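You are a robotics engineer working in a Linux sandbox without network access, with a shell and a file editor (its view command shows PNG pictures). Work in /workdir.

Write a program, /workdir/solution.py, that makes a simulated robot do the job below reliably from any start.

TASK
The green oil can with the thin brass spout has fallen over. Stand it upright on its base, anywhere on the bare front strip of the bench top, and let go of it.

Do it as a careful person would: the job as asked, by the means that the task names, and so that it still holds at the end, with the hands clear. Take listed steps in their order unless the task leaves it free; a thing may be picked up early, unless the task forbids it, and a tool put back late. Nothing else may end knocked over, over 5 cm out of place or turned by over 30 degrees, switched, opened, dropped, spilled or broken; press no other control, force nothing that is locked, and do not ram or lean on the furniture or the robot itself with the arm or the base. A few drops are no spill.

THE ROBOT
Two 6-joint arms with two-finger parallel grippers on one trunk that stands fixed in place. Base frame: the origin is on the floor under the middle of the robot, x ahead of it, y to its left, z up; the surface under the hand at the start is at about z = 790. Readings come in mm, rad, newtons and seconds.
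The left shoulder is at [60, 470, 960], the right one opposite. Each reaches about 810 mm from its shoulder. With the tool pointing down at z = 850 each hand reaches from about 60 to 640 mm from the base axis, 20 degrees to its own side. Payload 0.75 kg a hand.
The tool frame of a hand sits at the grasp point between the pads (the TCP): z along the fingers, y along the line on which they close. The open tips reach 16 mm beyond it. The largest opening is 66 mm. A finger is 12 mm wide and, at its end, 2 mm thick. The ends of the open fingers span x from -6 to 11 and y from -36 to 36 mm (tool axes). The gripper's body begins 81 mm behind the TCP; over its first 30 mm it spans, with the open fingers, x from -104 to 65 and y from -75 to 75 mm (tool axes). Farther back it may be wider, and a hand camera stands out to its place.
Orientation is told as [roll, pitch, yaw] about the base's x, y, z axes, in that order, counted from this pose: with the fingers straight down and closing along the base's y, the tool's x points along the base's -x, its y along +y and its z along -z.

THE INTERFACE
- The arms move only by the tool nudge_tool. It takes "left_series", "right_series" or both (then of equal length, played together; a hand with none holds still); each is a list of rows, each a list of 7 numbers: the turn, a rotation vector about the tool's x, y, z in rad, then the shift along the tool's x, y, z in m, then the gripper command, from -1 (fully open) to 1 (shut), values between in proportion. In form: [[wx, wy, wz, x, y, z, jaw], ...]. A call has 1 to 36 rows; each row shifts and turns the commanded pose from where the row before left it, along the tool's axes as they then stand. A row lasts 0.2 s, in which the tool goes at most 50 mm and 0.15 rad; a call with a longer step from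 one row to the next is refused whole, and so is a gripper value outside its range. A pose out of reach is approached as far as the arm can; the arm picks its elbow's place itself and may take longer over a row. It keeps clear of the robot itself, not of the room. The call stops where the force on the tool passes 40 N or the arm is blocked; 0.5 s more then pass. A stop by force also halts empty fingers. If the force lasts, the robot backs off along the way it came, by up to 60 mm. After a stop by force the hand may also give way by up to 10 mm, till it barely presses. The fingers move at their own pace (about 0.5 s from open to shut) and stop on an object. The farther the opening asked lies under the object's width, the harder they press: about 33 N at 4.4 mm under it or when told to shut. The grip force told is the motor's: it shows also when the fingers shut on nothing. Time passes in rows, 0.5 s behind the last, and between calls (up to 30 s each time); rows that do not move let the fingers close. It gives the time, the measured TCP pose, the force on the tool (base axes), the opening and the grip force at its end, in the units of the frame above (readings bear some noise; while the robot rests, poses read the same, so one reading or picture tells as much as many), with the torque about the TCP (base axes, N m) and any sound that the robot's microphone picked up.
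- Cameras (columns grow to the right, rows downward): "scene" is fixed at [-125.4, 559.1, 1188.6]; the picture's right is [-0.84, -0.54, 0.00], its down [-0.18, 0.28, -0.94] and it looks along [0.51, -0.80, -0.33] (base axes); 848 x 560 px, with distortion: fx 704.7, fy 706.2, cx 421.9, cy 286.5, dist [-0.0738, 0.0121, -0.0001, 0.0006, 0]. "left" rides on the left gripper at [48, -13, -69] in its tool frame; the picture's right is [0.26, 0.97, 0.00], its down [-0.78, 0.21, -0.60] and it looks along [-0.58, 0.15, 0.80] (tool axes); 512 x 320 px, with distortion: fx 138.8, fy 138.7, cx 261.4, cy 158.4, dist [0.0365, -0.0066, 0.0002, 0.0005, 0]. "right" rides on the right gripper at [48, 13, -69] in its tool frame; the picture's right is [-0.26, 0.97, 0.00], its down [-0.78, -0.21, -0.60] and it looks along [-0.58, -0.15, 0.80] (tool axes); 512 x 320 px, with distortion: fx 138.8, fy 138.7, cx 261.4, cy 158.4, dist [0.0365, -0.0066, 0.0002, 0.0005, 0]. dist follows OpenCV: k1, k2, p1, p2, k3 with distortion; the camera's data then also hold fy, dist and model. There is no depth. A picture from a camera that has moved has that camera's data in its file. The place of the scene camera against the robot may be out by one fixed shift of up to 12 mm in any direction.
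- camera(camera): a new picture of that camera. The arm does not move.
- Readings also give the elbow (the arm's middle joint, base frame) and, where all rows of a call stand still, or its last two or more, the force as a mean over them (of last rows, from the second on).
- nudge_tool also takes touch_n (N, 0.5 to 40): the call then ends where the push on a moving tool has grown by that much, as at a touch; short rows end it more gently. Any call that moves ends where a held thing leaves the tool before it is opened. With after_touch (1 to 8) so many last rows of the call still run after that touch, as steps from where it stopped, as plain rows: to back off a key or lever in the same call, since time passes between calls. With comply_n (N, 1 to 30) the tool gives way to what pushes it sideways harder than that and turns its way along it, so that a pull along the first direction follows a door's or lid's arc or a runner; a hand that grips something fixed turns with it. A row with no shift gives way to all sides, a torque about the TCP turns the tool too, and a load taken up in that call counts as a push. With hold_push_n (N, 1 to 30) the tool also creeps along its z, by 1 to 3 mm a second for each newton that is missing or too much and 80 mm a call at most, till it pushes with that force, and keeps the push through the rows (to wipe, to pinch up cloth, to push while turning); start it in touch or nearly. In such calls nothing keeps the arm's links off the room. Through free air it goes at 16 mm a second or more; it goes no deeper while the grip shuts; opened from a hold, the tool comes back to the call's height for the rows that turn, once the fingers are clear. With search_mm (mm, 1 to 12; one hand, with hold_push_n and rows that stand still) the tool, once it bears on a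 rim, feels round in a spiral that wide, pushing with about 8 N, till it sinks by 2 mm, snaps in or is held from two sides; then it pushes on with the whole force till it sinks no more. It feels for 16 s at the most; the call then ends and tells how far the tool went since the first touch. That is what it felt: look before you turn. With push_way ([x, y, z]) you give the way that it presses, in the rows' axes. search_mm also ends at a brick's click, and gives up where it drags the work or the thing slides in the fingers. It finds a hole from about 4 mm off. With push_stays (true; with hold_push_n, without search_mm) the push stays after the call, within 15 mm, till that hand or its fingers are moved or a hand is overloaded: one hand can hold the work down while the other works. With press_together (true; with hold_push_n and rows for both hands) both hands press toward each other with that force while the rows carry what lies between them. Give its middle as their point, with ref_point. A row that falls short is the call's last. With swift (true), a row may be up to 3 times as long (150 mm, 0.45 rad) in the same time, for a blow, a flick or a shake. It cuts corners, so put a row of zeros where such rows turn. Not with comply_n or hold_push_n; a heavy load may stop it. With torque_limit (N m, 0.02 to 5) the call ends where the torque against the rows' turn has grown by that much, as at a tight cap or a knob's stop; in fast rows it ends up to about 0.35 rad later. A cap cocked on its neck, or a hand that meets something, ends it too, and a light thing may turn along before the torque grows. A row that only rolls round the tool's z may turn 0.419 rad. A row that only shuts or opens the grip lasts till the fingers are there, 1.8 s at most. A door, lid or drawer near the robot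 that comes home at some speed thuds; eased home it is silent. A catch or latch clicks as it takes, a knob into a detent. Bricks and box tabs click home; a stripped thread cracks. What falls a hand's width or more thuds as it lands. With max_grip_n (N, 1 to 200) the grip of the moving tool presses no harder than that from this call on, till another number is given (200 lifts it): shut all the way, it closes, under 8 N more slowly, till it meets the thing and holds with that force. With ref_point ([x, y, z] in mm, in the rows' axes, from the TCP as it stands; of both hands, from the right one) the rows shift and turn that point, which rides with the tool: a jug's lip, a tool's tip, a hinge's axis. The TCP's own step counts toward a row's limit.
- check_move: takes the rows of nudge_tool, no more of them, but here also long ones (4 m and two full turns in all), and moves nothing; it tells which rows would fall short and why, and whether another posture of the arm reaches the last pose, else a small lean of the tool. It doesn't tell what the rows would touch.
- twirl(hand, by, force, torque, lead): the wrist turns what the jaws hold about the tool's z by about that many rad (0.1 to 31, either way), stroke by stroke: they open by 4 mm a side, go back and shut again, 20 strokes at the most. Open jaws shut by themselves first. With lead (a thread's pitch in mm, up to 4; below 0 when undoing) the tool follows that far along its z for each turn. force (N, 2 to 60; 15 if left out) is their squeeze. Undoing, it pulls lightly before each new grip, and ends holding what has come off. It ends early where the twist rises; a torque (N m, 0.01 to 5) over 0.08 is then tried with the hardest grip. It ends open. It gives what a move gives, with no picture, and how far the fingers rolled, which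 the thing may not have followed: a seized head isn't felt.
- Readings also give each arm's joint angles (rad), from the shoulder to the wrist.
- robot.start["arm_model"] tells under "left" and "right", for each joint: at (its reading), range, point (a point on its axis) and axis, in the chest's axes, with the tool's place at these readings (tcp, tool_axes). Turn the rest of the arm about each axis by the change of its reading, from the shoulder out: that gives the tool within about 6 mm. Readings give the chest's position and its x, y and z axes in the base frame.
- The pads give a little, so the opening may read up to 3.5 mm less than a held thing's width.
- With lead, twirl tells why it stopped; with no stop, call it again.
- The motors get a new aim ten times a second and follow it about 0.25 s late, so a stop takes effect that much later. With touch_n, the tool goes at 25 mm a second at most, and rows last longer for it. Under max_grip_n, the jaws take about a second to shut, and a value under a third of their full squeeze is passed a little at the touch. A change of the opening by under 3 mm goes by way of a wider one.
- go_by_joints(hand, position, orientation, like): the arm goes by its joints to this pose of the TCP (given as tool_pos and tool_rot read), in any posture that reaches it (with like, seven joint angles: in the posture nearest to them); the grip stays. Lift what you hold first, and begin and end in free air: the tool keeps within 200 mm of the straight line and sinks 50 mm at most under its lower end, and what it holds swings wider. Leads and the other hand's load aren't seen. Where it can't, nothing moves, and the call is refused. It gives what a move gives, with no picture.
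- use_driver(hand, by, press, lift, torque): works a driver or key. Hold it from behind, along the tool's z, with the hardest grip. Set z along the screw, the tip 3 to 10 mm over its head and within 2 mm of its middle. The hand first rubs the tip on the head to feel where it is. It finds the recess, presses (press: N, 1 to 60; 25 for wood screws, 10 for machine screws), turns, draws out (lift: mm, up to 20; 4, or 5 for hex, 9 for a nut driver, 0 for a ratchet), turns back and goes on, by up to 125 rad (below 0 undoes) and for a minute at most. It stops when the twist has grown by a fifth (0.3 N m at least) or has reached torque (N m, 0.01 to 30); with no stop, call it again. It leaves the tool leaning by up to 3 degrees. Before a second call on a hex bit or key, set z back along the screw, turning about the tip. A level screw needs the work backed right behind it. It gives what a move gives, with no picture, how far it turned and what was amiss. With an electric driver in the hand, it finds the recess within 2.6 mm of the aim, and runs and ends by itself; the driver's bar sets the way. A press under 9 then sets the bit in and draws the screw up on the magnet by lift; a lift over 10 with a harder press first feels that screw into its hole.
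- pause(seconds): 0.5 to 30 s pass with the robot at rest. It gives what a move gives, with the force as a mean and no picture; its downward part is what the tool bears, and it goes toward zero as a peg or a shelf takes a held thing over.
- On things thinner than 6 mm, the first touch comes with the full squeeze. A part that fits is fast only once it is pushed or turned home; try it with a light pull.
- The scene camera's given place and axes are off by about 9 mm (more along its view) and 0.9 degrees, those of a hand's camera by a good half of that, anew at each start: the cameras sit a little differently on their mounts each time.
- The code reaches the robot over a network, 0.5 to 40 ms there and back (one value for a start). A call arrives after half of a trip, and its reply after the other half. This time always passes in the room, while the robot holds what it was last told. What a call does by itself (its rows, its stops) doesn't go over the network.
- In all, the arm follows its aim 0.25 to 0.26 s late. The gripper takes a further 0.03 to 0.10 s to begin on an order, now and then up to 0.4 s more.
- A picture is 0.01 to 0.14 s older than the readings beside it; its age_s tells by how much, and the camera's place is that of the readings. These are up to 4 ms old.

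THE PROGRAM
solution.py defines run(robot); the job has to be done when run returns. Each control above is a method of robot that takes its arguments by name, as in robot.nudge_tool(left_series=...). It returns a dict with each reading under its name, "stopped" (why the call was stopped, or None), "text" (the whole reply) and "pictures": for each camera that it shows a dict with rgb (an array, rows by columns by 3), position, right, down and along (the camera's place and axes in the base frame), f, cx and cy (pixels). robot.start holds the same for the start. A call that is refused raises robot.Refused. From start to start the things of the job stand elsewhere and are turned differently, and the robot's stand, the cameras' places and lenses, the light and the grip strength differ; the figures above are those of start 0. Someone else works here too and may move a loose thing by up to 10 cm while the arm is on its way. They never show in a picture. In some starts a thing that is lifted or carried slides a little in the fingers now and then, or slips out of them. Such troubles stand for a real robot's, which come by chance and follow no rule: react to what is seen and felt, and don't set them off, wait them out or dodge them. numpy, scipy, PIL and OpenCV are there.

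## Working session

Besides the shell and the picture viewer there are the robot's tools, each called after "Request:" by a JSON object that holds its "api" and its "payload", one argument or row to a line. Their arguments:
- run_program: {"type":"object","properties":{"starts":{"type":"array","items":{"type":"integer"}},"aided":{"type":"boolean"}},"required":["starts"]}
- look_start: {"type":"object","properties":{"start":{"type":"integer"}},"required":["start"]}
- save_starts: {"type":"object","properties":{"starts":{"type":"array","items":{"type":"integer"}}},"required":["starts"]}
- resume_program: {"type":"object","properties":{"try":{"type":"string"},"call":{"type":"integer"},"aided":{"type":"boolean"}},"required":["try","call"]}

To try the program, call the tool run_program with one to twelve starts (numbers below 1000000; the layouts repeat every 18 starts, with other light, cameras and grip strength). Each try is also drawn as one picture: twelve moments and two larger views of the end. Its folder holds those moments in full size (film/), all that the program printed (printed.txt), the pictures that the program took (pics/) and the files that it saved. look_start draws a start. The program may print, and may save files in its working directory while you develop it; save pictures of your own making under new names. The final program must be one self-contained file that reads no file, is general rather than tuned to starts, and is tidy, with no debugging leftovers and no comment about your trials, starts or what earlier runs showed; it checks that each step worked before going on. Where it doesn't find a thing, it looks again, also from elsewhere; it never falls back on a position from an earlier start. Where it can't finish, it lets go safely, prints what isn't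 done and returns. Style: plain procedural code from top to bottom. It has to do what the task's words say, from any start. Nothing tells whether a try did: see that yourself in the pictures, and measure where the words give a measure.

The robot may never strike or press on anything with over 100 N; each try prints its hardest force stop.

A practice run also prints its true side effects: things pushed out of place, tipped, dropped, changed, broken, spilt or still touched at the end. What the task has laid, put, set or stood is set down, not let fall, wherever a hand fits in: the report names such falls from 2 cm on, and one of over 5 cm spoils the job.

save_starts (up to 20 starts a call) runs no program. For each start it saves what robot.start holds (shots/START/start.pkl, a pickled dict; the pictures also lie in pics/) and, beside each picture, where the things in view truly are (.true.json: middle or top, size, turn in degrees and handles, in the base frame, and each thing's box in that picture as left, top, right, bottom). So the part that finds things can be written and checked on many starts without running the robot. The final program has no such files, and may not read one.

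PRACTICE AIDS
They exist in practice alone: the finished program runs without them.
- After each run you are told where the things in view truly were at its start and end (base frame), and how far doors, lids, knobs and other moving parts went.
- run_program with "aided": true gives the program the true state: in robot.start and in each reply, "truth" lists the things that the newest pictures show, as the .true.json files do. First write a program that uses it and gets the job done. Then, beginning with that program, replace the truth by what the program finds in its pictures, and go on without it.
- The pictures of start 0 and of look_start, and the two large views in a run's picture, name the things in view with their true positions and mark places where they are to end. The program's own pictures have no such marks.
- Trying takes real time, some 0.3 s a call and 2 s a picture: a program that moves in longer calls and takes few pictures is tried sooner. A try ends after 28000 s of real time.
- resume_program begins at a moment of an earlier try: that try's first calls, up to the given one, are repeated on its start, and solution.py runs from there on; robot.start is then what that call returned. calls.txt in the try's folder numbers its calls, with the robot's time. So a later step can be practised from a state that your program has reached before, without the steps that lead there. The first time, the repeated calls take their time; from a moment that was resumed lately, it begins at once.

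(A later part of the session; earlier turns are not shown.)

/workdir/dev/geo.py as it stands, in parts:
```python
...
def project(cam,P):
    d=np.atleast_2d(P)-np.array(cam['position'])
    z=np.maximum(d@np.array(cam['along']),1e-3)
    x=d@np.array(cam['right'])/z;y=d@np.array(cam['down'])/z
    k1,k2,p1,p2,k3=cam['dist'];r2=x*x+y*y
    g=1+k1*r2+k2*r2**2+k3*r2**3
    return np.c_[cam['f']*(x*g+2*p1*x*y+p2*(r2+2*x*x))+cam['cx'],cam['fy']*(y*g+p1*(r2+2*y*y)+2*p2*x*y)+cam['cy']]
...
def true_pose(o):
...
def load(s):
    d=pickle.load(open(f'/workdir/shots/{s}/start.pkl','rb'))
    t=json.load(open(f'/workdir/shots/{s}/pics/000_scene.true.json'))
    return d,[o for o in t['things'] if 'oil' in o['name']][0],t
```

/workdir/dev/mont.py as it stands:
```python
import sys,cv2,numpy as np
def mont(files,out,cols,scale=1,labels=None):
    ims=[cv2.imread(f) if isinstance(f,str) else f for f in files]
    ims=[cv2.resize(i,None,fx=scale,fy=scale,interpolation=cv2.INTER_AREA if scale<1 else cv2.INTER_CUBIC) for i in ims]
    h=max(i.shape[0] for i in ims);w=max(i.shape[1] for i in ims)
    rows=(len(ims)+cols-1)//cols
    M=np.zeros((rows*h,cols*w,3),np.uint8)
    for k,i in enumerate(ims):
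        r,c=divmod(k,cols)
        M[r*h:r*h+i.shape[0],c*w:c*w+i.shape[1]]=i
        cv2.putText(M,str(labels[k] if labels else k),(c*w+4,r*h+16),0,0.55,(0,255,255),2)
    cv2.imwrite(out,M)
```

```bash
cd /workdir/dev; cat > kin.py <<'E'
import numpy as np
from scipy.spatial.transform import Rotation as Rot
R0=np.diag([-1.,1,-1])
J=[0,1,3,4,5,6]
def pose(r,h='left'):
    return np.array(r[h+'_tool_pos']),Rot.from_euler('xyz',r[h+'_tool_rot']).as_matrix()@R0
def rodr(a,t):
    K=np.array([[0,-a[2],a[1]],[a[2],0,-a[0]],[-a[1],a[0],0]])
    return np.eye(3)+np.sin(t)*K+(1-np.cos(t))*K@K
class Arm:
    def __init__(s,start,h='left'):
        m=start['arm_model'][h];c=np.array(start['chest position'])
        s.at=np.array(m['at'])[J];s.rng=np.array(m['range'])[J];s.pt=np.array(m['point'])[J]+c;s.ax=np.array(m['axis'])[J]
        s.ax/=np.linalg.norm(s.ax,axis=1,keepdims=True)
        s.tcp=np.array(m['tcp'])+c;s.R=Rot.from_matrix(np.array(m['tool_axes']).T).as_matrix()
    def fk(s,q):
        R=np.eye(3);t=np.zeros(3);P=[];A=[]
        for i in range(6):
            P.append(R@s.pt[i]+t);A.append(R@s.ax[i])
            Q=rodr(s.ax[i],q[i]-s.at[i]);t=t+R@(s.pt[i]-Q@s.pt[i]);R=R@Q
        p=R@s.tcp+t;P=np.array(P);A=np.array(A)
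        return p,R@s.R,np.r_[np.cross(A,p-P).T,A.T],P
    def ik(s,p,R,q):
        q=np.array(q,float)
        for i in range(40):
            a,B,Jm,_=s.fk(q);e=np.r_[p-a,Rot.from_matrix(R@B.T).as_rotvec()]
            if np.abs(e[:3]).max()<0.02 and np.abs(e[3:]).max()<1e-4: return q
            W=np.array([1,1,1,200,200,200.]);Jw=Jm*W[:,None]
            d=np.linalg.solve(Jw.T@Jw+4*np.eye(6),Jw.T@(e*W));q=q+d*min(1,0.4/np.abs(d).max())
        return None
E
python3 -c "
from kin import *
import pickle
np.set_printoptions(suppress=True,linewidth=200)
st=pickle.load(open('../shots/0/start.pkl','rb'));A=Arm(st)
for tag,r,p,R in pickle.load(open('../runs/003_start0/log.pkl','rb')):
    q=np.array(r['left_joint angles'])[J];a,B,Jm,_=A.fk(q);pm,Rm=pose(r)
    qm=A.ik(pm,Rm,q);qc=A.ik(p,R,q)
    tau=Jm.T@np.r_[np.array(r['left_wrist_force'])/1000,r['left_torque']]
    print(f'{tag:12s}',(a-pm).round(1),((qc-qm)*1000).round(0),tau.round(2),(qc*1000).round(0))
"
```

```text
down         [0.8 0.1 0.6] [ 0. 15.  7.  1. -4. -0.] [-0.21 -2.28 -1.66 -0.15  0.1  -0.01] [ 910.  343. 1481.    1. 1329.  905.]
z            [ 0.8  0.3 -0.3] [-0. 15.  5.  1. -2. -0.] [-0.03 -1.87 -1.26 -0.1   0.21 -0.  ] [ 910.  343. 1481.    1. 1329.  905.]
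z            [ 0.4  0.8 -0.7] [-1. 13.  6.  2. -4. -1.] [-0.2  -2.03 -1.41 -0.19  0.19 -0.  ] [ 910.  343. 1481.    1. 1329.  905.]
z10          [-0.1  0.  -0. ] [ 1. 13.  4.  0. -3.  1.] [ 0.44 -1.44 -0.74  0.13  0.37 -0.01] [ 910.  343. 1481.    1. 1329.  905.]
up           [ 0.4 -0.2  0.2] [  0. -11. -10.   0.   7.  -1.] [ 0.13  2.76  2.58 -0.03  0.35 -0.01] [ 910.  318. 1383.    1. 1451.  905.]
z            [-0.   0.2 -0. ] [  0. -12.  -6.   0.   4.  -0.] [-0.59  2.4   2.46 -0.34  0.39  0.02] [ 910.  318. 1383.    1. 1451.  905.]
z            [-0.   0.3 -0.2] [  0. -12.  -5.   0.   3.  -1.] [-0.02  2.28  2.13 -0.07  0.22  0.02] [ 910.  318. 1383.    1. 1451.  905.]
z10          [-0.1  0.3  0. ] [  0. -11.  -3.   1.   2.  -1.] [ 0.07  1.59  1.18 -0.02 -0.1   0.01] [ 910.  318. 1383.    1. 1451.  905.]
down         [ 0.5 -0.1  0.1] [ 0. 14.  9. -0. -6. -2.] [ 0.16 -1.62 -1.37  0.    0.02  0.  ] [ 910.  343. 1481.    1. 1329.  905.]
z            [ 0.3 -0.1  0.3] [ 1. 13.  7. -0. -4. -1.] [-0.45 -2.27 -1.81 -0.23  0.03  0.01] [ 910.  343. 1481.    1. 1329.  905.]
z            [ 0.3 -0.2  0.5] [ 1. 12.  7. -0. -5. -1.] [ 0.01 -2.07 -1.36 -0.05  0.25  0.03] [ 910.  343. 1481.    1. 1329.  905.]
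z10          [ 0.1  0.1 -0.4] [ 1. 12.  6. -0. -3. -1.] [-0.26 -1.88 -1.51 -0.18  0.06 -0.01] [ 910.  343. 1481.    1. 1329.  905.]
up           [ 0.   0.2 -0.6] [  1. -14. -10.   0.   7.   1.] [-0.45  2.79  2.72 -0.3   0.44  0.  ] [ 910.  318. 1383.    1. 1451.  905.]
z            [ 0.3  0.2 -0. ] [  0. -13.  -8.   0.   5.   0.] [-0.05  2.35  2.04 -0.06  0.1   0.  ] [ 910.  318. 1383.    1. 1451.  905.]
z            [ 0.5 -0.   0.3] [  0. -12.  -9.  -0.   7.   0.] [ 0.    2.33  1.87  0.01 -0.02 -0.  ] [ 910.  318. 1383.    1. 1451.  905.]
z10          [0.4 0.2 0.1] [  1. -11.  -7.  -2.   6.  -0.] [-0.17  1.74  1.22 -0.11 -0.18  0.05] [ 910.  318. 1383.    1. 1451.  905.]
down         [ 0.3  0.  -0.2] [ 0. -4.  8.  1. -4. -0.] [ 0.15 -0.83 -2.9   0.04 -1.58  0.02] [ 910.  325. 1423.    1. 1405.  905.]
down         [ 0.7 -0.1 -0. ] [ 0.  5.  9. -1. -5.  0.] [ 0.16 -1.8  -2.19  0.04 -0.55 -0.01] [ 910.  335. 1459.    1. 1359.  905.]
down         [ 0.5 -0.1  0.3] [ 0. 14.  4.  1. -1. -2.] [-0.21 -2.11 -1.72 -0.19 -0.03 -0.04] [ 910.  347. 1492.    1. 1314.  905.]
down         [0.3 0.1 0.2] [-0. 12.  6.  1. -2. -2.] [-0.5  -1.65 -1.29 -0.26  0.05  0.02] [ 910.  361. 1522.    1. 1269.  905.]
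up           [ 0.1  0.3 -0.3] [  0.  -2. -10.   0.   7.  -3.] [0.2  2.42 3.83 0.03 1.45 0.01] [ 910.  347. 1492.    1. 1314.  905.]
up           [ 0.1  0.3 -0.2] [  0. -14. -11.  -0.  10.  -1.] [0.24 2.69 2.89 0.06 0.62 0.02] [ 910.  335. 1459.    1. 1359.  905.]
up           [ 0.3  0.1 -0.1] [  0. -23. -10.  -0.   8.  -1.] [ 0.41  2.82  1.47  0.17 -0.53  0.02] [ 910.  325. 1423.    1. 1405.  905.]
up           [0.5 0.1 0. ] [  0. -24. -13.  -1.   8.   1.] [ 0.08  3.25  1.45 -0.02 -0.78 -0.01] [ 910.  318. 1383.    1. 1451.  905.]
slowdn       [ 0.2 -0.   0.5] [ 1.  2.  8. -2. -5.  1.] [ 0.55 -1.76 -2.75  0.23 -0.94  0.01] [ 910.  343. 1481.    1. 1329.  905.]
slowup       [0.3 0.1 0.1] [  0. -22. -10.  -0.   6.   1.] [-0.06  3.19  1.57 -0.04 -0.73  0.04] [ 910.  318. 1383.    1. 1451.  905.]
dn+z         [ 0.1 -0.1  0.2] [ 2.  3.  3. -2. -1. -0.] [ 0.   -1.52 -2.4  -0.03 -0.82  0.  ] [ 910.  343. 1481.    1. 1329.  905.]
up+z         [ 0.3  0.4 -0. ] [ -0. -22. -12.  -0.   8.  -2.] [ 0.66  2.96  1.34  0.31 -0.76 -0.  ] [ 910.  318. 1383.    1. 1451.  905.]
(40, 0, 0)   [ 0.3 -0.  -0.1] [  5. -24.   6.   1.  -1.   4.] [-0.14 -0.04 -4.93 -0.08 -3.4  -0.01] [ 985.  238. 1500.    2. 1415.  979.]
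z            [-0.2 -0.2  0.2] [  4. -23.   3.   1.   1.   3.] [-0.42 -0.25 -5.2  -0.24 -3.46 -0.06] [ 985.  238. 1500.    2. 1415.  979.]
z10          [-0.2  0.2 -0.4] [  3. -22.   2.   1.   1.   2.] [-0.29  0.18 -4.65 -0.16 -3.34 -0.04] [ 985.  238. 1500.    2. 1415.  979.]
(-40, 0, 0)  [0.  0.3 0.3] [ -3.  19. -15.  -1.   8.  -3.] [0.29 0.9  4.76 0.14 2.99 0.02] [ 910.  318. 1383.    1. 1451.  905.]
z            [-0.2 -0.1  0.2] [ -2.  17. -12.  -1.   6.  -2.] [0.6  1.21 4.32 0.21 2.49 0.01] [ 910.  318. 1383.    1. 1451.  905.]
z10          [ 0.5  0.1 -0.2] [ -2.  17. -10.  -1.   6.  -2.] [0.08 0.72 3.44 0.01 2.08 0.02] [ 910.  318. 1383.    1. 1451.  905.]
(0, 40, 0)   [-0.1 -0.1 -0. ] [ -3. -21.   3.  -2.  -1.  -3.] [ 0.39 -0.32 -4.74  0.17 -3.05  0.03] [ 851.  213. 1535.    0. 1405.  846.]
z            [ 0.4  0.6 -0.3] [ -3. -18.  -1.  -2.  -0.  -3.] [ 0.5  -0.21 -4.72  0.21 -3.06  0.01] [ 851.  213. 1535.    0. 1405.  846.]
z10          [ 0.1  0.7 -0.2] [ -3. -17.  -2.  -2.  -0.  -2.] [ 0.39  0.53 -3.77  0.15 -2.8  -0.01] [ 851.  213. 1535.    0. 1405.  846.]
(0, -40, 0)  [-0.6 -0.3  0.3] [  4.  19. -14.  -2.   6.   3.] [-0.25  1.68  5.07 -0.19  2.82 -0.03] [ 910.  318. 1383.    1. 1451.  905.]
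z            [0.  0.  0.1] [  2.  18. -11.  -1.   6.   1.] [-0.43  1.09  4.66 -0.22  2.8  -0.01] [ 910.  318. 1383.    1. 1451.  905.]
z10          [-0.1 -0.4 -0.4] [ 2. 16. -9. -1.  5.  1.] [-0.32  0.7   3.83 -0.17  2.41 -0.02] [ 910.  318. 1384.    1. 1451.  905.]
rot          [-0.1 -0.5  0. ] [-3. 13. -6.  5.  6.  0.] [ 1.07  1.45  4.78 -0.39  2.98  0.05] [ 787.  517. 1122.  286. 1796.  807.]
z            [ 0.1 -0.1 -0.5] [-2.  8.  0.  3. -1.  1.] [ 1.14  0.5   3.59 -0.15  2.49  0.05] [ 787.  517. 1122.  286. 1796.  807.]
z10          [ 0.  -0.3 -0.3] [-1.  7.  1.  3. -1.  1.] [ 0.95  0.38  2.85 -0.1   1.98  0.04] [ 787.  517. 1122.  286. 1796.  807.]
rot          [-0.2  0.  -0.4] [  5. -28.  10.  -4. -10.   5.] [-0.34 -0.23 -5.05 -0.04 -3.54 -0.01] [ 910.  318. 1383.    1. 1451.  905.]
z            [-0.6 -0.2 -0.3] [  3. -24.   5.   0.  -4.   2.] [-0.3  -0.11 -5.01 -0.04 -3.59 -0.03] [ 910.  318. 1383.    1. 1451.  905.]
z10          [-0.4 -0.3 -0. ] [  3. -22.   3.   0.  -3.   2.] [-0.68  0.27 -4.22 -0.17 -3.19 -0.  ] [ 910.  318. 1383.    1. 1451.  905.]
```

```bash
cd /workdir/dev; cat > seg.py <<'E'
import numpy as np, cv2
def colours(rgb):
    im=rgb.astype(np.float32)
    flat=im[::3,::3].reshape(-1,3);lum=flat.mean(1)
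    sel=flat[(lum>np.percentile(lum,65))&(lum<245)]
    white=np.median(sel/sel.mean(1,keepdims=True),0);level=np.median(sel.mean(1))
    im=cv2.GaussianBlur(im,(0,0),0.6)/white/level
    r,g,b=im[...,0],im[...,1],im[...,2]
    return g-np.maximum(r,b), np.minimum(r,g)-b, r-g, im.mean(2)
E
python3 -c "
from seg import *;from mont import *
ims=[]
for f in ['../runs/002_start0/pics/025_left.png','../runs/002_start0/pics/034_left.png','../shots/17/pics/000_left.png','../shots/7/pics/000_left.png','../shots/14/pics/000_left.png']:
    im=cv2.imread(f);G,Y,D,L=colours(im[...,::-1])
    v=lambda a,s:cv2.applyColorMap(np.clip(128+a*s,0,255).astype(np.uint8),cv2.COLORMAP_JET)
    ims+=[x[:220,100:420] for x in [im,v(G/(L+0.1),300),v(Y/(L+0.1),300),v(D/(L+0.1),300)]]
mont(ims,'m.png',4,1.3)
"
```

```text
(no output)
```

View /workdir/dev/m.png

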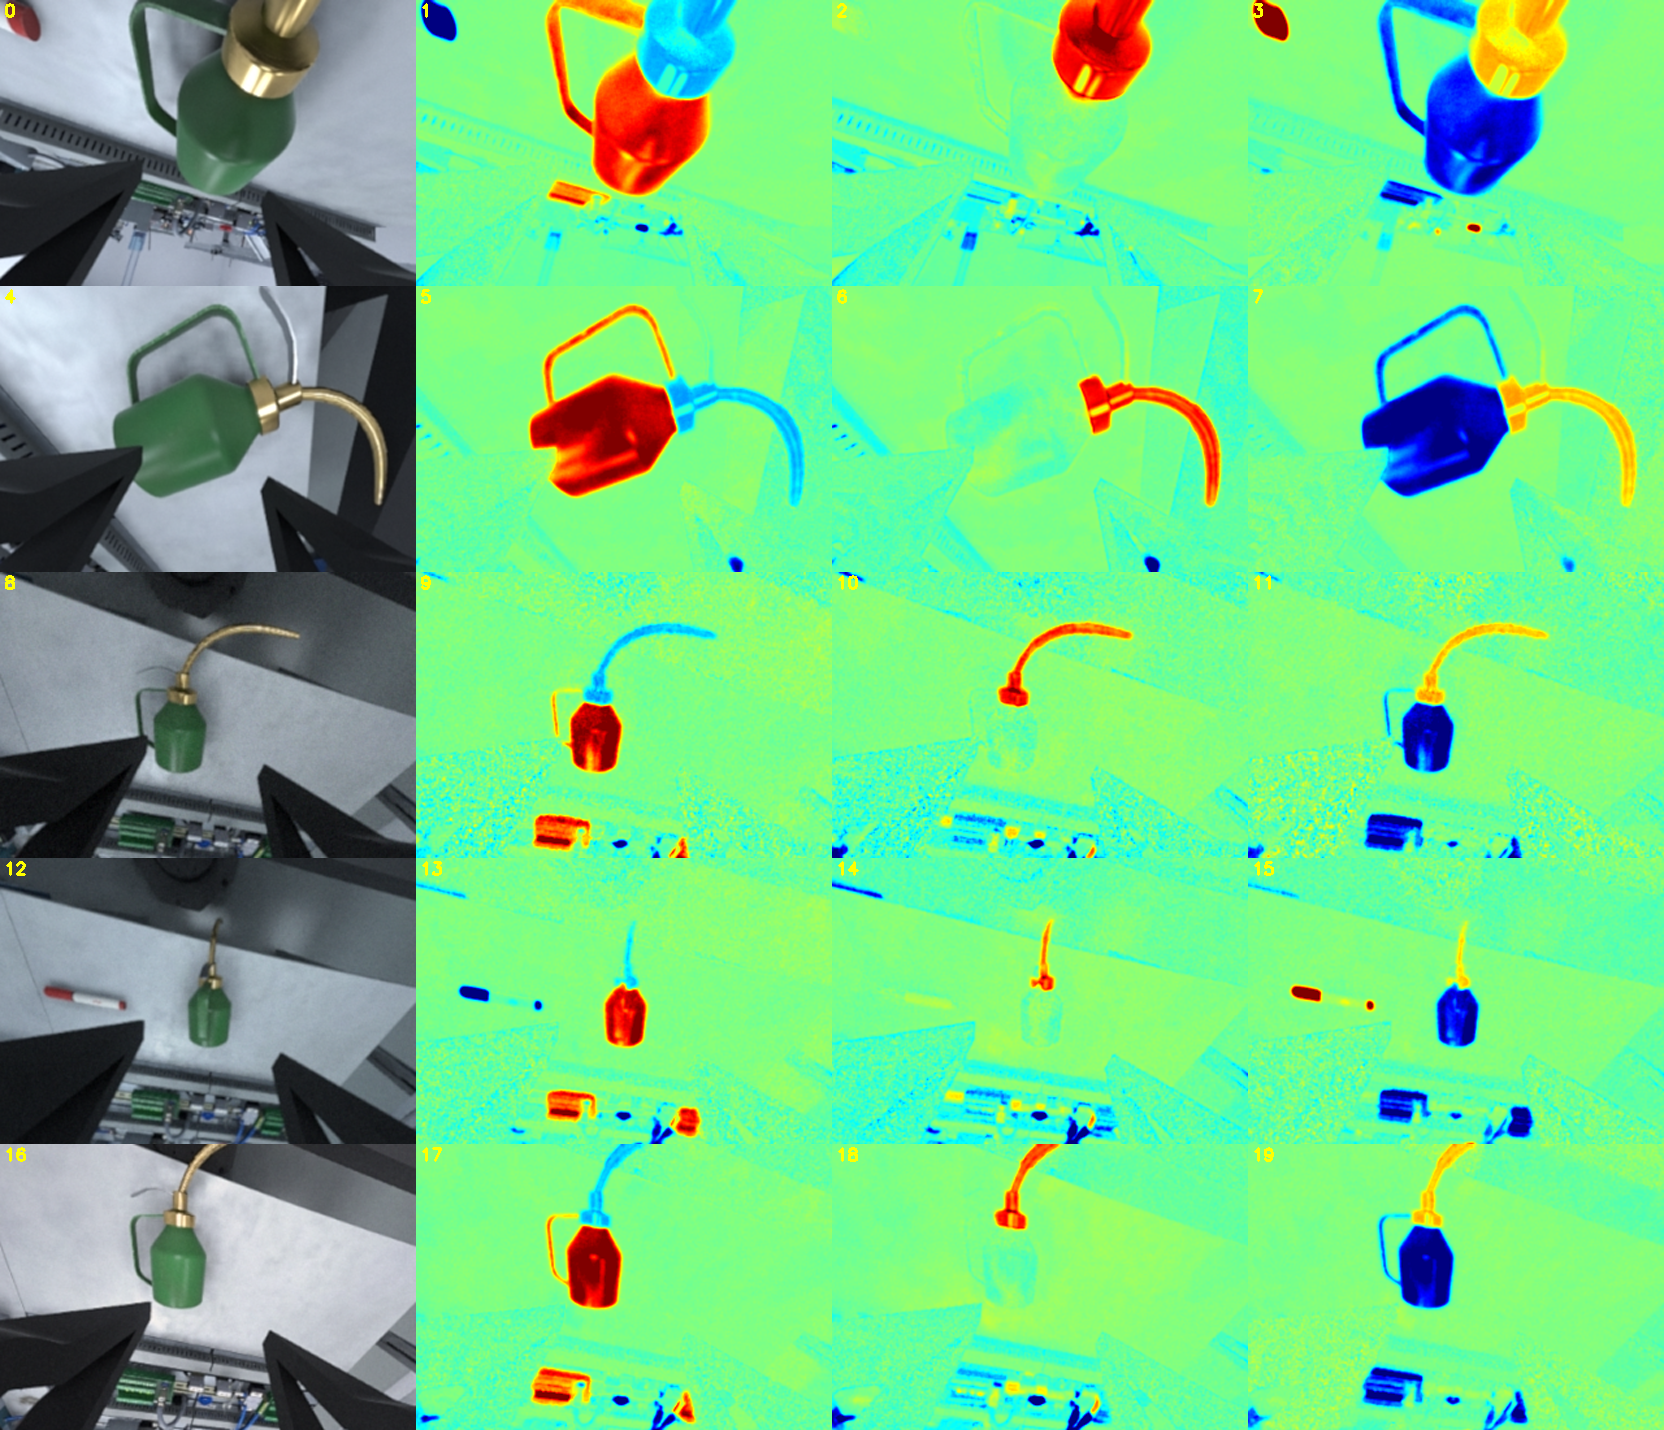

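```bash
cd /workdir/dev; cat > calib_can.py <<'E'
import numpy as np, cv2, pickle, json, glob
from scipy.spatial.transform import Rotation as Rot
from scipy.ndimage import map_coordinates, gaussian_filter1d
from scipy.interpolate import CubicSpline
from geo import *
from seg import colours
from mont import mont
np.set_printoptions(suppress=True,linewidth=200,precision=1)
# shape vector
names='cyl_z neck_r neck_z col_r col_z0 col_z1 stem_r stem_z base_r'.split()
S0=np.array([72,17,104,19,104,116,8,134,37.]+[ -2,138, -14,158, -35,175, -62,183, -92,183, -120,180]+[20,110, 48,108, 60,98, 62,70, 61,42, 52,30, 40,23],float)
ang=np.linspace(0,2*np.pi,60,endpoint=False)
def rings(L): return np.concatenate([np.c_[r*np.cos(ang),r*np.sin(ang),np.full(60,z)] for r,z in L])
def parts(S):
    body=rings([(S[8],0),(39,2.5),(39,S[0]),(S[1],S[2])]);col=rings([(S[3],S[4]),(S[3],S[5])]);stem=rings([(S[6],S[5]),(S[6],S[7])])
    sp=S[9:21].reshape(-1,2);sp=CubicSpline(np.arange(6),sp)(np.linspace(0,5,26));sp=np.c_[sp[:,0],0*sp[:,0],sp[:,1]]
    h=S[21:35].reshape(-1,2);t=np.linspace(0,6,31);h=np.c_[np.interp(t,np.arange(7),h[:,0]),0*t,np.interp(t,np.arange(7),h[:,1])]
    return [body,col,stem,sp,h]
def hidden(P,eye,S):
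    d=eye-P;d/=np.linalg.norm(d,axis=1,keepdims=True)
    Q=P[:,None]+d[:,None]*np.arange(2,130,3.)[None,:,None]
    r=np.interp(Q[...,2],[0,0.1,S[0],S[2]-.1,S[2],S[5],S[5]+.1,S[7],S[7]+.1],[0,39,39,S[1],S[3],S[3],S[6],S[6],0])
    return (np.hypot(Q[...,0],Q[...,1])<r-1).any(1)
def measure(cam,F,p,R,S,reach):
    PP=parts(S);eye=R.T@(np.array(cam['position'])-p);out=[];H,W=F[0].shape
    hulls=[]
    for k in range(3):
        uv=project(cam,p+PP[k]@R.T).astype(np.float32);hulls.append(cv2.convexHull(uv))
    for k,P in enumerate(PP):
        uv=project(cam,p+P@R.T)
        if k<3:
            idx=cv2.convexHull(uv.astype(np.float32),returnPoints=False).ravel();idx=np.r_[idx,idx[0]]
            L=np.r_[0,np.cumsum(np.linalg.norm(np.diff(uv[idx],axis=0),axis=1))]
            s=np.interp(np.linspace(0,L[-1],[70,36,16][k],endpoint=False),L,np.arange(len(idx)));i=s.astype(int);t=s-i;a,b=idx[i],idx[i+1]
        else:
            a=np.arange(len(P)-1);b=a+1;t=np.full(len(a),.5)
        Q=P[a]*(1-t[:,None])+P[b]*t[:,None];c=project(cam,p+Q@R.T)
        n=(uv[b]-uv[a])[:,::-1]*[1,-1];n/=np.linalg.norm(n,axis=1,keepdims=True)+1e-9
        if k<3: n*=np.sign(((c-uv.mean(0))*n).sum(1))[:,None]
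        ok=~hidden(Q,eye,S)&(c[:,0]>3)&(c[:,0]<W-4)&(c[:,1]>3)&(c[:,1]<H-4)
        inside=lambda j:np.array([cv2.pointPolygonTest(hulls[j],(float(x),float(y)),True) for x,y in c])
        if k==0: ok&=inside(1)<-2
        if k==1: ok&=inside(2)<-2
        if k==2: ok&=(inside(1)<-2)&(Q[:,2]<S[7]-2)
        if k>=3: ok&=(inside(0)<-4)&(inside(1)<-4)&(inside(2)<-3)
        f=F[0] if k in(0,4) else F[1]
        rr=reach+(3 if k<3 else 10);o=np.arange(-rr,rr+.01,.5)
        X=c[:,None]+n[:,None]*o[None,:,None]
        pr=map_coordinates(f,[X[...,1],X[...,0]],order=1,mode='nearest');lum=map_coordinates(F[3],[X[...,1],X[...,0]],order=1,mode='nearest')
        for m in np.nonzero(ok)[0]:
            if k<3:
                g=-gaussian_filter1d(pr[m],1.2,order=1,mode='nearest');j=np.argmax(g*(np.abs(o)<=reach))
                if j<5 or j>len(o)-6 or g[j]<0.006 or g[j]<g[j-1] or g[j]<g[j+1]: continue
                if pr[m,j+5]>0.4*pr[m,j-5] or lum[m,j+5]<0.22 and k==0: continue
                d=o[j]+.5*.5*(g[j-1]-g[j+1])/(g[j-1]-2*g[j]+g[j+1]-1e-12)
            else:
                j=np.argmax(pr[m]*(np.abs(o)<=reach));v=pr[m,j]
                if v<0.03: continue
                lo=hi=j
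                while lo>0 and pr[m,lo]>.3*v: lo-=1
                while hi<len(o)-1 and pr[m,hi]>.3*v: hi+=1
                if lo==0 or hi==len(o)-1: continue
                d=(o[lo]+o[hi])/2
            out.append((k,a[m],b[m],t[m],*(c[m]+d*n[m]),*n[m]))
    return np.array(out)
def resid(cam,M,p,R,S):
    PP=parts(S);off=np.r_[0,np.cumsum([len(x) for x in PP])];A=np.concatenate(PP)
    k=M[:,0].astype(int);t=M[:,3:4]
    Q=A[off[k]+M[:,1].astype(int)]*(1-t)+A[off[k]+M[:,2].astype(int)]*t
    return ((project(cam,p+Q@R.T)-M[:,4:6])*M[:,6:8]).sum(1)
def step(p,R,x):
    c=p+R[:,2]*70;Q=Rot.from_rotvec(x[3:6]/100).as_matrix()
    return c+x[:3]+Q@(p-c),Q@R
def jac(f,n):
    r=f(np.zeros(n));return r,np.array([(f(np.eye(n)[i]*.05)-r)/.05 for i in range(n)]).T
def fit(cam,F,p,R,S,sched):
    for reach in sched:
        M=measure(cam,F,p,R,S,reach)
        r,Jm=jac(lambda x:resid(cam,M,*step(p,R,x),S),6);w=1/(1+(r/(reach/3))**2)
        x=-np.linalg.solve(Jm.T@(Jm*w[:,None])+np.eye(6)*.05,Jm.T@(w*r));p,R=step(p,R,x)
    return p,R
def draw(cam,p,R,S,M=None,z=3):
    im=cv2.resize(cam['rgb'][...,::-1],None,fx=z,fy=z,interpolation=cv2.INTER_CUBIC)
    for k,P in enumerate(parts(S)):
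        uv=((project(cam,p+P@R.T)+.5)*z-.5).round().astype(np.int32)
        cv2.polylines(im,[cv2.convexHull(uv) if k<3 else uv],k<3,(0,0,255),1)
    if M is not None:
        for m in M: cv2.circle(im,tuple(((m[4:6]+.5)*z-.5).round().astype(int)),1,(255,255,0),-1)
    c=((project(cam,p+R[:,2]*90)[0])*z).astype(int)+400
    return cv2.copyMakeBorder(im,400,400,400,400,0)[c[1]-230:c[1]+230,c[0]-300:c[0]+300]
if __name__=='__main__':
    V=[]
    d,o,t=load(0);p0,R0=true_pose(o)
    for tag,r in pickle.load(open('../runs/002_start0/log.pkl','rb')):
        if tag=='cam' and 'left' in r['pictures'] and len(V)<9: V.append([r['pictures']['left'],p0,R0,'h'])
    for s in [0,1,2,3,5,7,8,11,12,14,4,17]:
        d,o,t=load(s);V.append([d['pictures']['scene'],*true_pose(o),s])
    S=S0.copy()
    for v in V:
        cam=v[0];F=colours(cam['rgb']);v.append(F)
        # shift by best overlap
        uv=project(cam,v[1]+parts(S)[0]@v[2].T);m=np.zeros(F[0].shape,np.float32);cv2.fillConvexPoly(m,cv2.convexHull(uv.astype(np.int32)),1)
        g=np.where(F[0]/(F[3]+.1)>.12,1,-1).astype(np.float32);g=cv2.copyMakeBorder(g,40,40,40,40,0)
        sc=cv2.matchTemplate(g,m,cv2.TM_CCORR);j,i=np.unravel_index(sc.argmax(),sc.shape);dist=(v[1]+v[2][:,2]*50-cam['position'])@cam['along']
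        v[1]=v[1]+((i-40)*cam['right']+(j-40)*cam['down'])*dist/cam['f']
        v[1],v[2]=fit(cam,F,v[1],v[2],S,[12,12,10,8,8,6,6,5,4,4])
    for it in range(14):
        n=len(S);N=n+6*len(V);Hs=np.zeros((N,N));b=np.zeros(N);Ms=[];rs=[]
        for i,v in enumerate(V):
            M=measure(v[0],v[4],v[1],v[2],S,5 if it<7 else 3);Ms.append(M)
            r,Jm=jac(lambda x:resid(v[0],M,*step(v[1],v[2],x[n:]),S+x[:n]),n+6);w=1/(1+(r/.8)**2);rs.append(np.median(abs(r)))
            ix=np.r_[np.arange(n),n+6*i+np.arange(6)];Hs[np.ix_(ix,ix)]+=Jm.T@(Jm*w[:,None]);b[ix]+=Jm.T@(w*r)
        Hs[:n,:n]+=np.eye(n)*3;b[:n]+=(S-S0)*.3
        x=-np.linalg.solve(Hs+np.eye(N)*.02,b);S=S+x[:n]
        for i,v in enumerate(V): v[1],v[2]=step(v[1],v[2],x[n+6*i:n+6*i+6])
    print(dict(zip(names,S.round(1).tolist())),S[9:21].reshape(-1,2).round(1).tolist(),S[21:].reshape(-1,2).round(1).tolist(),np.round(rs,2).tolist())
    for v in V: print(v[3],v[1],v[1]+110*v[2][:,2],(v[2][:,2]*100),(v[2][:,0]*100))
    np.save('S.npy',S)
    mont([draw(v[0],v[1],v[2],S,M,2 if v[3]!='h' else 2) for v,M in zip(V,Ms)][1:13],'m.png',4,0.8)
E
time python3 calib_can.py
```

```text
{'cyl_z': 70.2, 'neck_r': 14.3, 'neck_z': 101.9, 'col_r': 19.8, 'col_z0': 99.8, 'col_z1': 112.5, 'stem_r': 8.4, 'stem_z': 134.0, 'base_r': 36.6} [[-3.7, 137.2], [-15.6, 157.3], [-35.1, 173.8], [-62.2, 183.2], [-92.1, 185.5], [-120.4, 183.9]] [[19.8, 107.8], [49.1, 104.6], [62.7, 95.0], [63.7, 70.2], [63.7, 38.0], [56.5, 26.4], [41.3, 19.9]] [0.18, 0.28, 0.25, 0.25, 0.25, 0.25, 0.5, 0.25, 0.19, 0.25, 0.3, 0.24, 0.25, 0.25, 0.27, 0.25, 0.25, 0.25, 0.25, 0.22, 0.25]
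h [390.3 122.1 822.4] [281.1 108.5 823.3] [-99.2 -12.4   0.8] [ 12.3 -99.   -7. ]
h [390.9 123.6 823.8] [281.8 109.4 826.2] [-99.1 -13.    2.2] [ 12.7 -98.8  -8.3]
h [391.5 125.9 826.5] [282.5 111.1 826.3] [-99.1 -13.4  -0.2] [ 13.3 -98.2 -13.4]
h [392.4 130.1 826.5] [283.5 114.  826.6] [-98.9 -14.6   0.1] [ 14.4 -97.8 -14.9]
h [394.3 124.8 828.3] [285.2 110.5 828. ] [-99.1 -13.   -0.3] [ 13.  -98.2 -13.7]
h [390.1 127.3 822.9] [281.2 111.8 825.8] [-99.  -14.1   2.7] [ 13.7 -98.4 -11.1]
h [391.7 127.2 824.8] [282.8 112.6 828.4] [-99.1 -13.3   3.3] [ 12.8 -98.5 -11.9]
h [387.  119.9 823.8] [277.9 106.1 825.6] [-99.2 -12.6   1.6] [ 12.4 -98.7 -10.4]
h [390.5 122.  822.4] [281.4 108.2 823.3] [-99.2 -12.6   0.8] [ 12.5 -99.   -7. ]
0 [403.9 120.  827.9] [294.8 105.6 827.1] [-99.1 -13.1  -0.7] [ 13.  -98.  -14.9]
1 [399.  104.  823.3] [289.8  91.2 822.4] [-99.3 -11.7  -0.8] [ 11.6 -98.2 -14.9]
2 [411.3 124.7 836.8] [302.4 109.4 835.1] [-99.  -13.9  -1.6] [ 14.  -98.  -14.4]
3 [414.3  70.4 816.5] [305.3  55.5 814.6] [-99.1 -13.6  -1.7] [ 13.7 -97.9 -15.4]
5 [421.7  87.4 812.9] [312.8  72.4 809.4] [-99.  -13.7  -3.1] [ 14.  -97.6 -16.6]
7 [424.9 193.7 822.3] [316.4 176.4 818.2] [-98.7 -15.8  -3.7] [ -1.4 -14.2  99. ]
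8 [371.3 180.6 813.9] [262.4 165.1 816.3] [-99.  -14.1   2.2] [ 13.5 -97.8 -16. ]
11 [374.5 200.8 819. ] [265.5 186.7 818.1] [-99.2 -12.8  -0.8] [ 12.8 -97.7 -16.9]
12 [450.5 109.8 823.3] [342.   91.8 821.5] [-98.6 -16.3  -1.7] [ 16.4 -97.1 -17.1]
14 [386.1 135.9 800.1] [277.2 120.5 800.9] [-99.  -14.    0.8] [ 13.7 -98.  -14.6]
4 [427.3 128.2 823.6] [318.2 113.5 821.7] [-99.1 -13.3  -1.7] [ 13.4 -97.8 -16.3]
17 [440.4 116.7 846. ] [331.7  99.7 844.6] [-98.8 -15.4  -1.3] [ 15.4 -97.5 -15.9]/workdir/dev/calib_can.py:85: RuntimeWarning: invalid value encountered in cast
  uv=((project(cam,p+P@R.T)+.5)*z-.5).round().astype(np.int32)

real	0m25.875s
user	0m21.409s
sys	0m4.578s
```

View /workdir/dev/m.png

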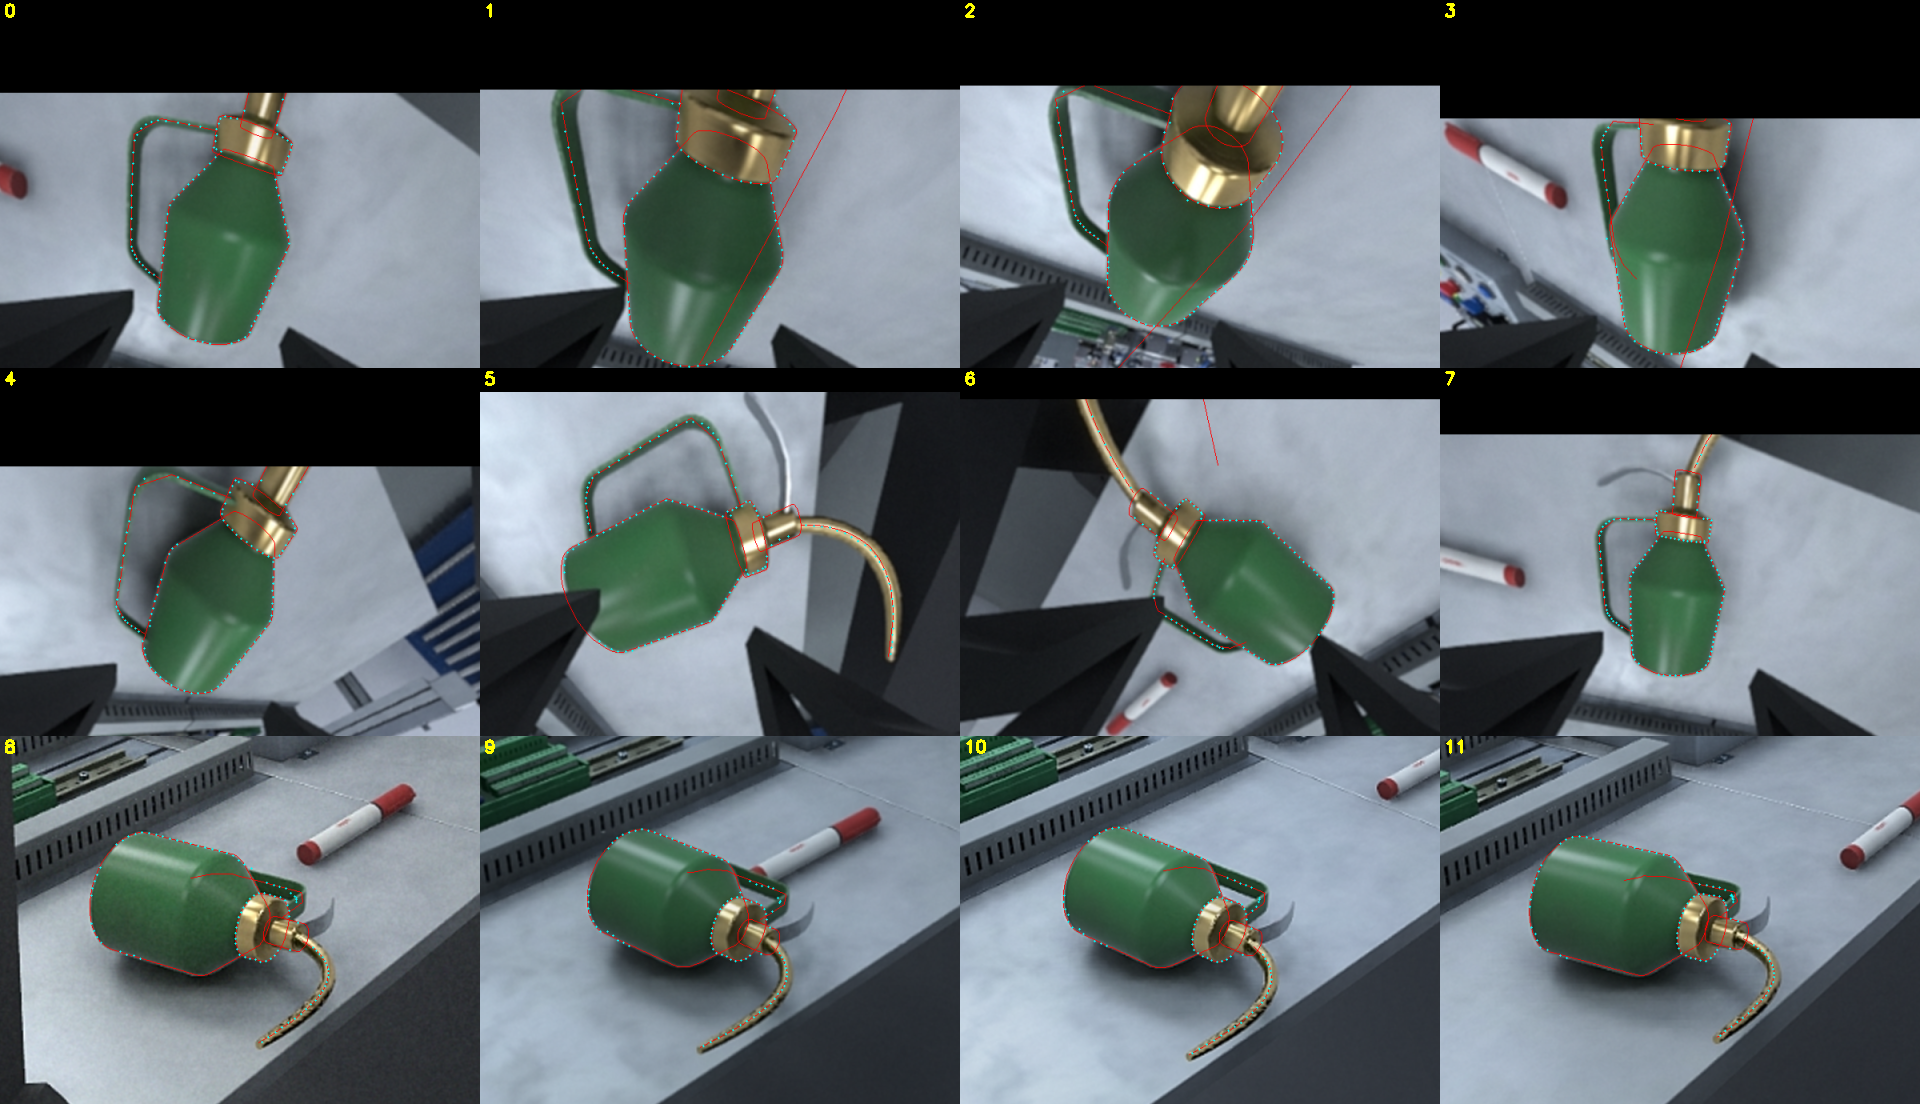

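```bash
cd /workdir/dev; python3 -c "
from geo import *
from kin import *
from mont import *
ims=[]
def rect(cam,p,R,ax):
    U,V=np.meshgrid(np.arange(-130,130,0.5),np.arange(-230,40,0.5))
    P=p+U.reshape(-1,1)*R[:,ax]+V.reshape(-1,1)*R[:,2]
    uv=project(cam,P).astype(np.float32)
    im=cv2.remap(cam['rgb'][...,::-1].copy(),uv[:,0].reshape(U.shape),uv[:,1].reshape(U.shape),cv2.INTER_CUBIC)
    im=(255*(im/255.)**0.55).astype(np.uint8)
    for u in range(-120,130,20):
        x=int((u+130)/0.5);cv2.line(im,(x,0),(x,700),(255,255,0) if u==0 else (120,120,0),1);cv2.putText(im,str(u),(x-10,535),0,0.35,(0,0,255))
    for v in range(-220,40,20):
        y=int((v+230)/0.5);cv2.line(im,(0,y),(700,y),(120,120,0),1);cv2.putText(im,str(v),(0,y),0,0.35,(0,0,255))
    return im
for s,h,ax in [(7,'right',1),(10,'left',1),(12,'left',0)]:
    d,o,t=load(s);ims.append(rect(d['pictures']['scene'],*pose(d,h),ax))
L=pickle.load(open('../runs/002_start0/log.pkl','rb'))
for i,(tag,r) in enumerate(L):
    if '1.047' in tag or '-0.698' in tag: ims.append(rect(L[i+2][1]['pictures']['scene'],*pose(r),1 if '-1.047' in tag else 0))
mont(ims,'m.png',3,1.1)
"
```

```text
(no output)
```

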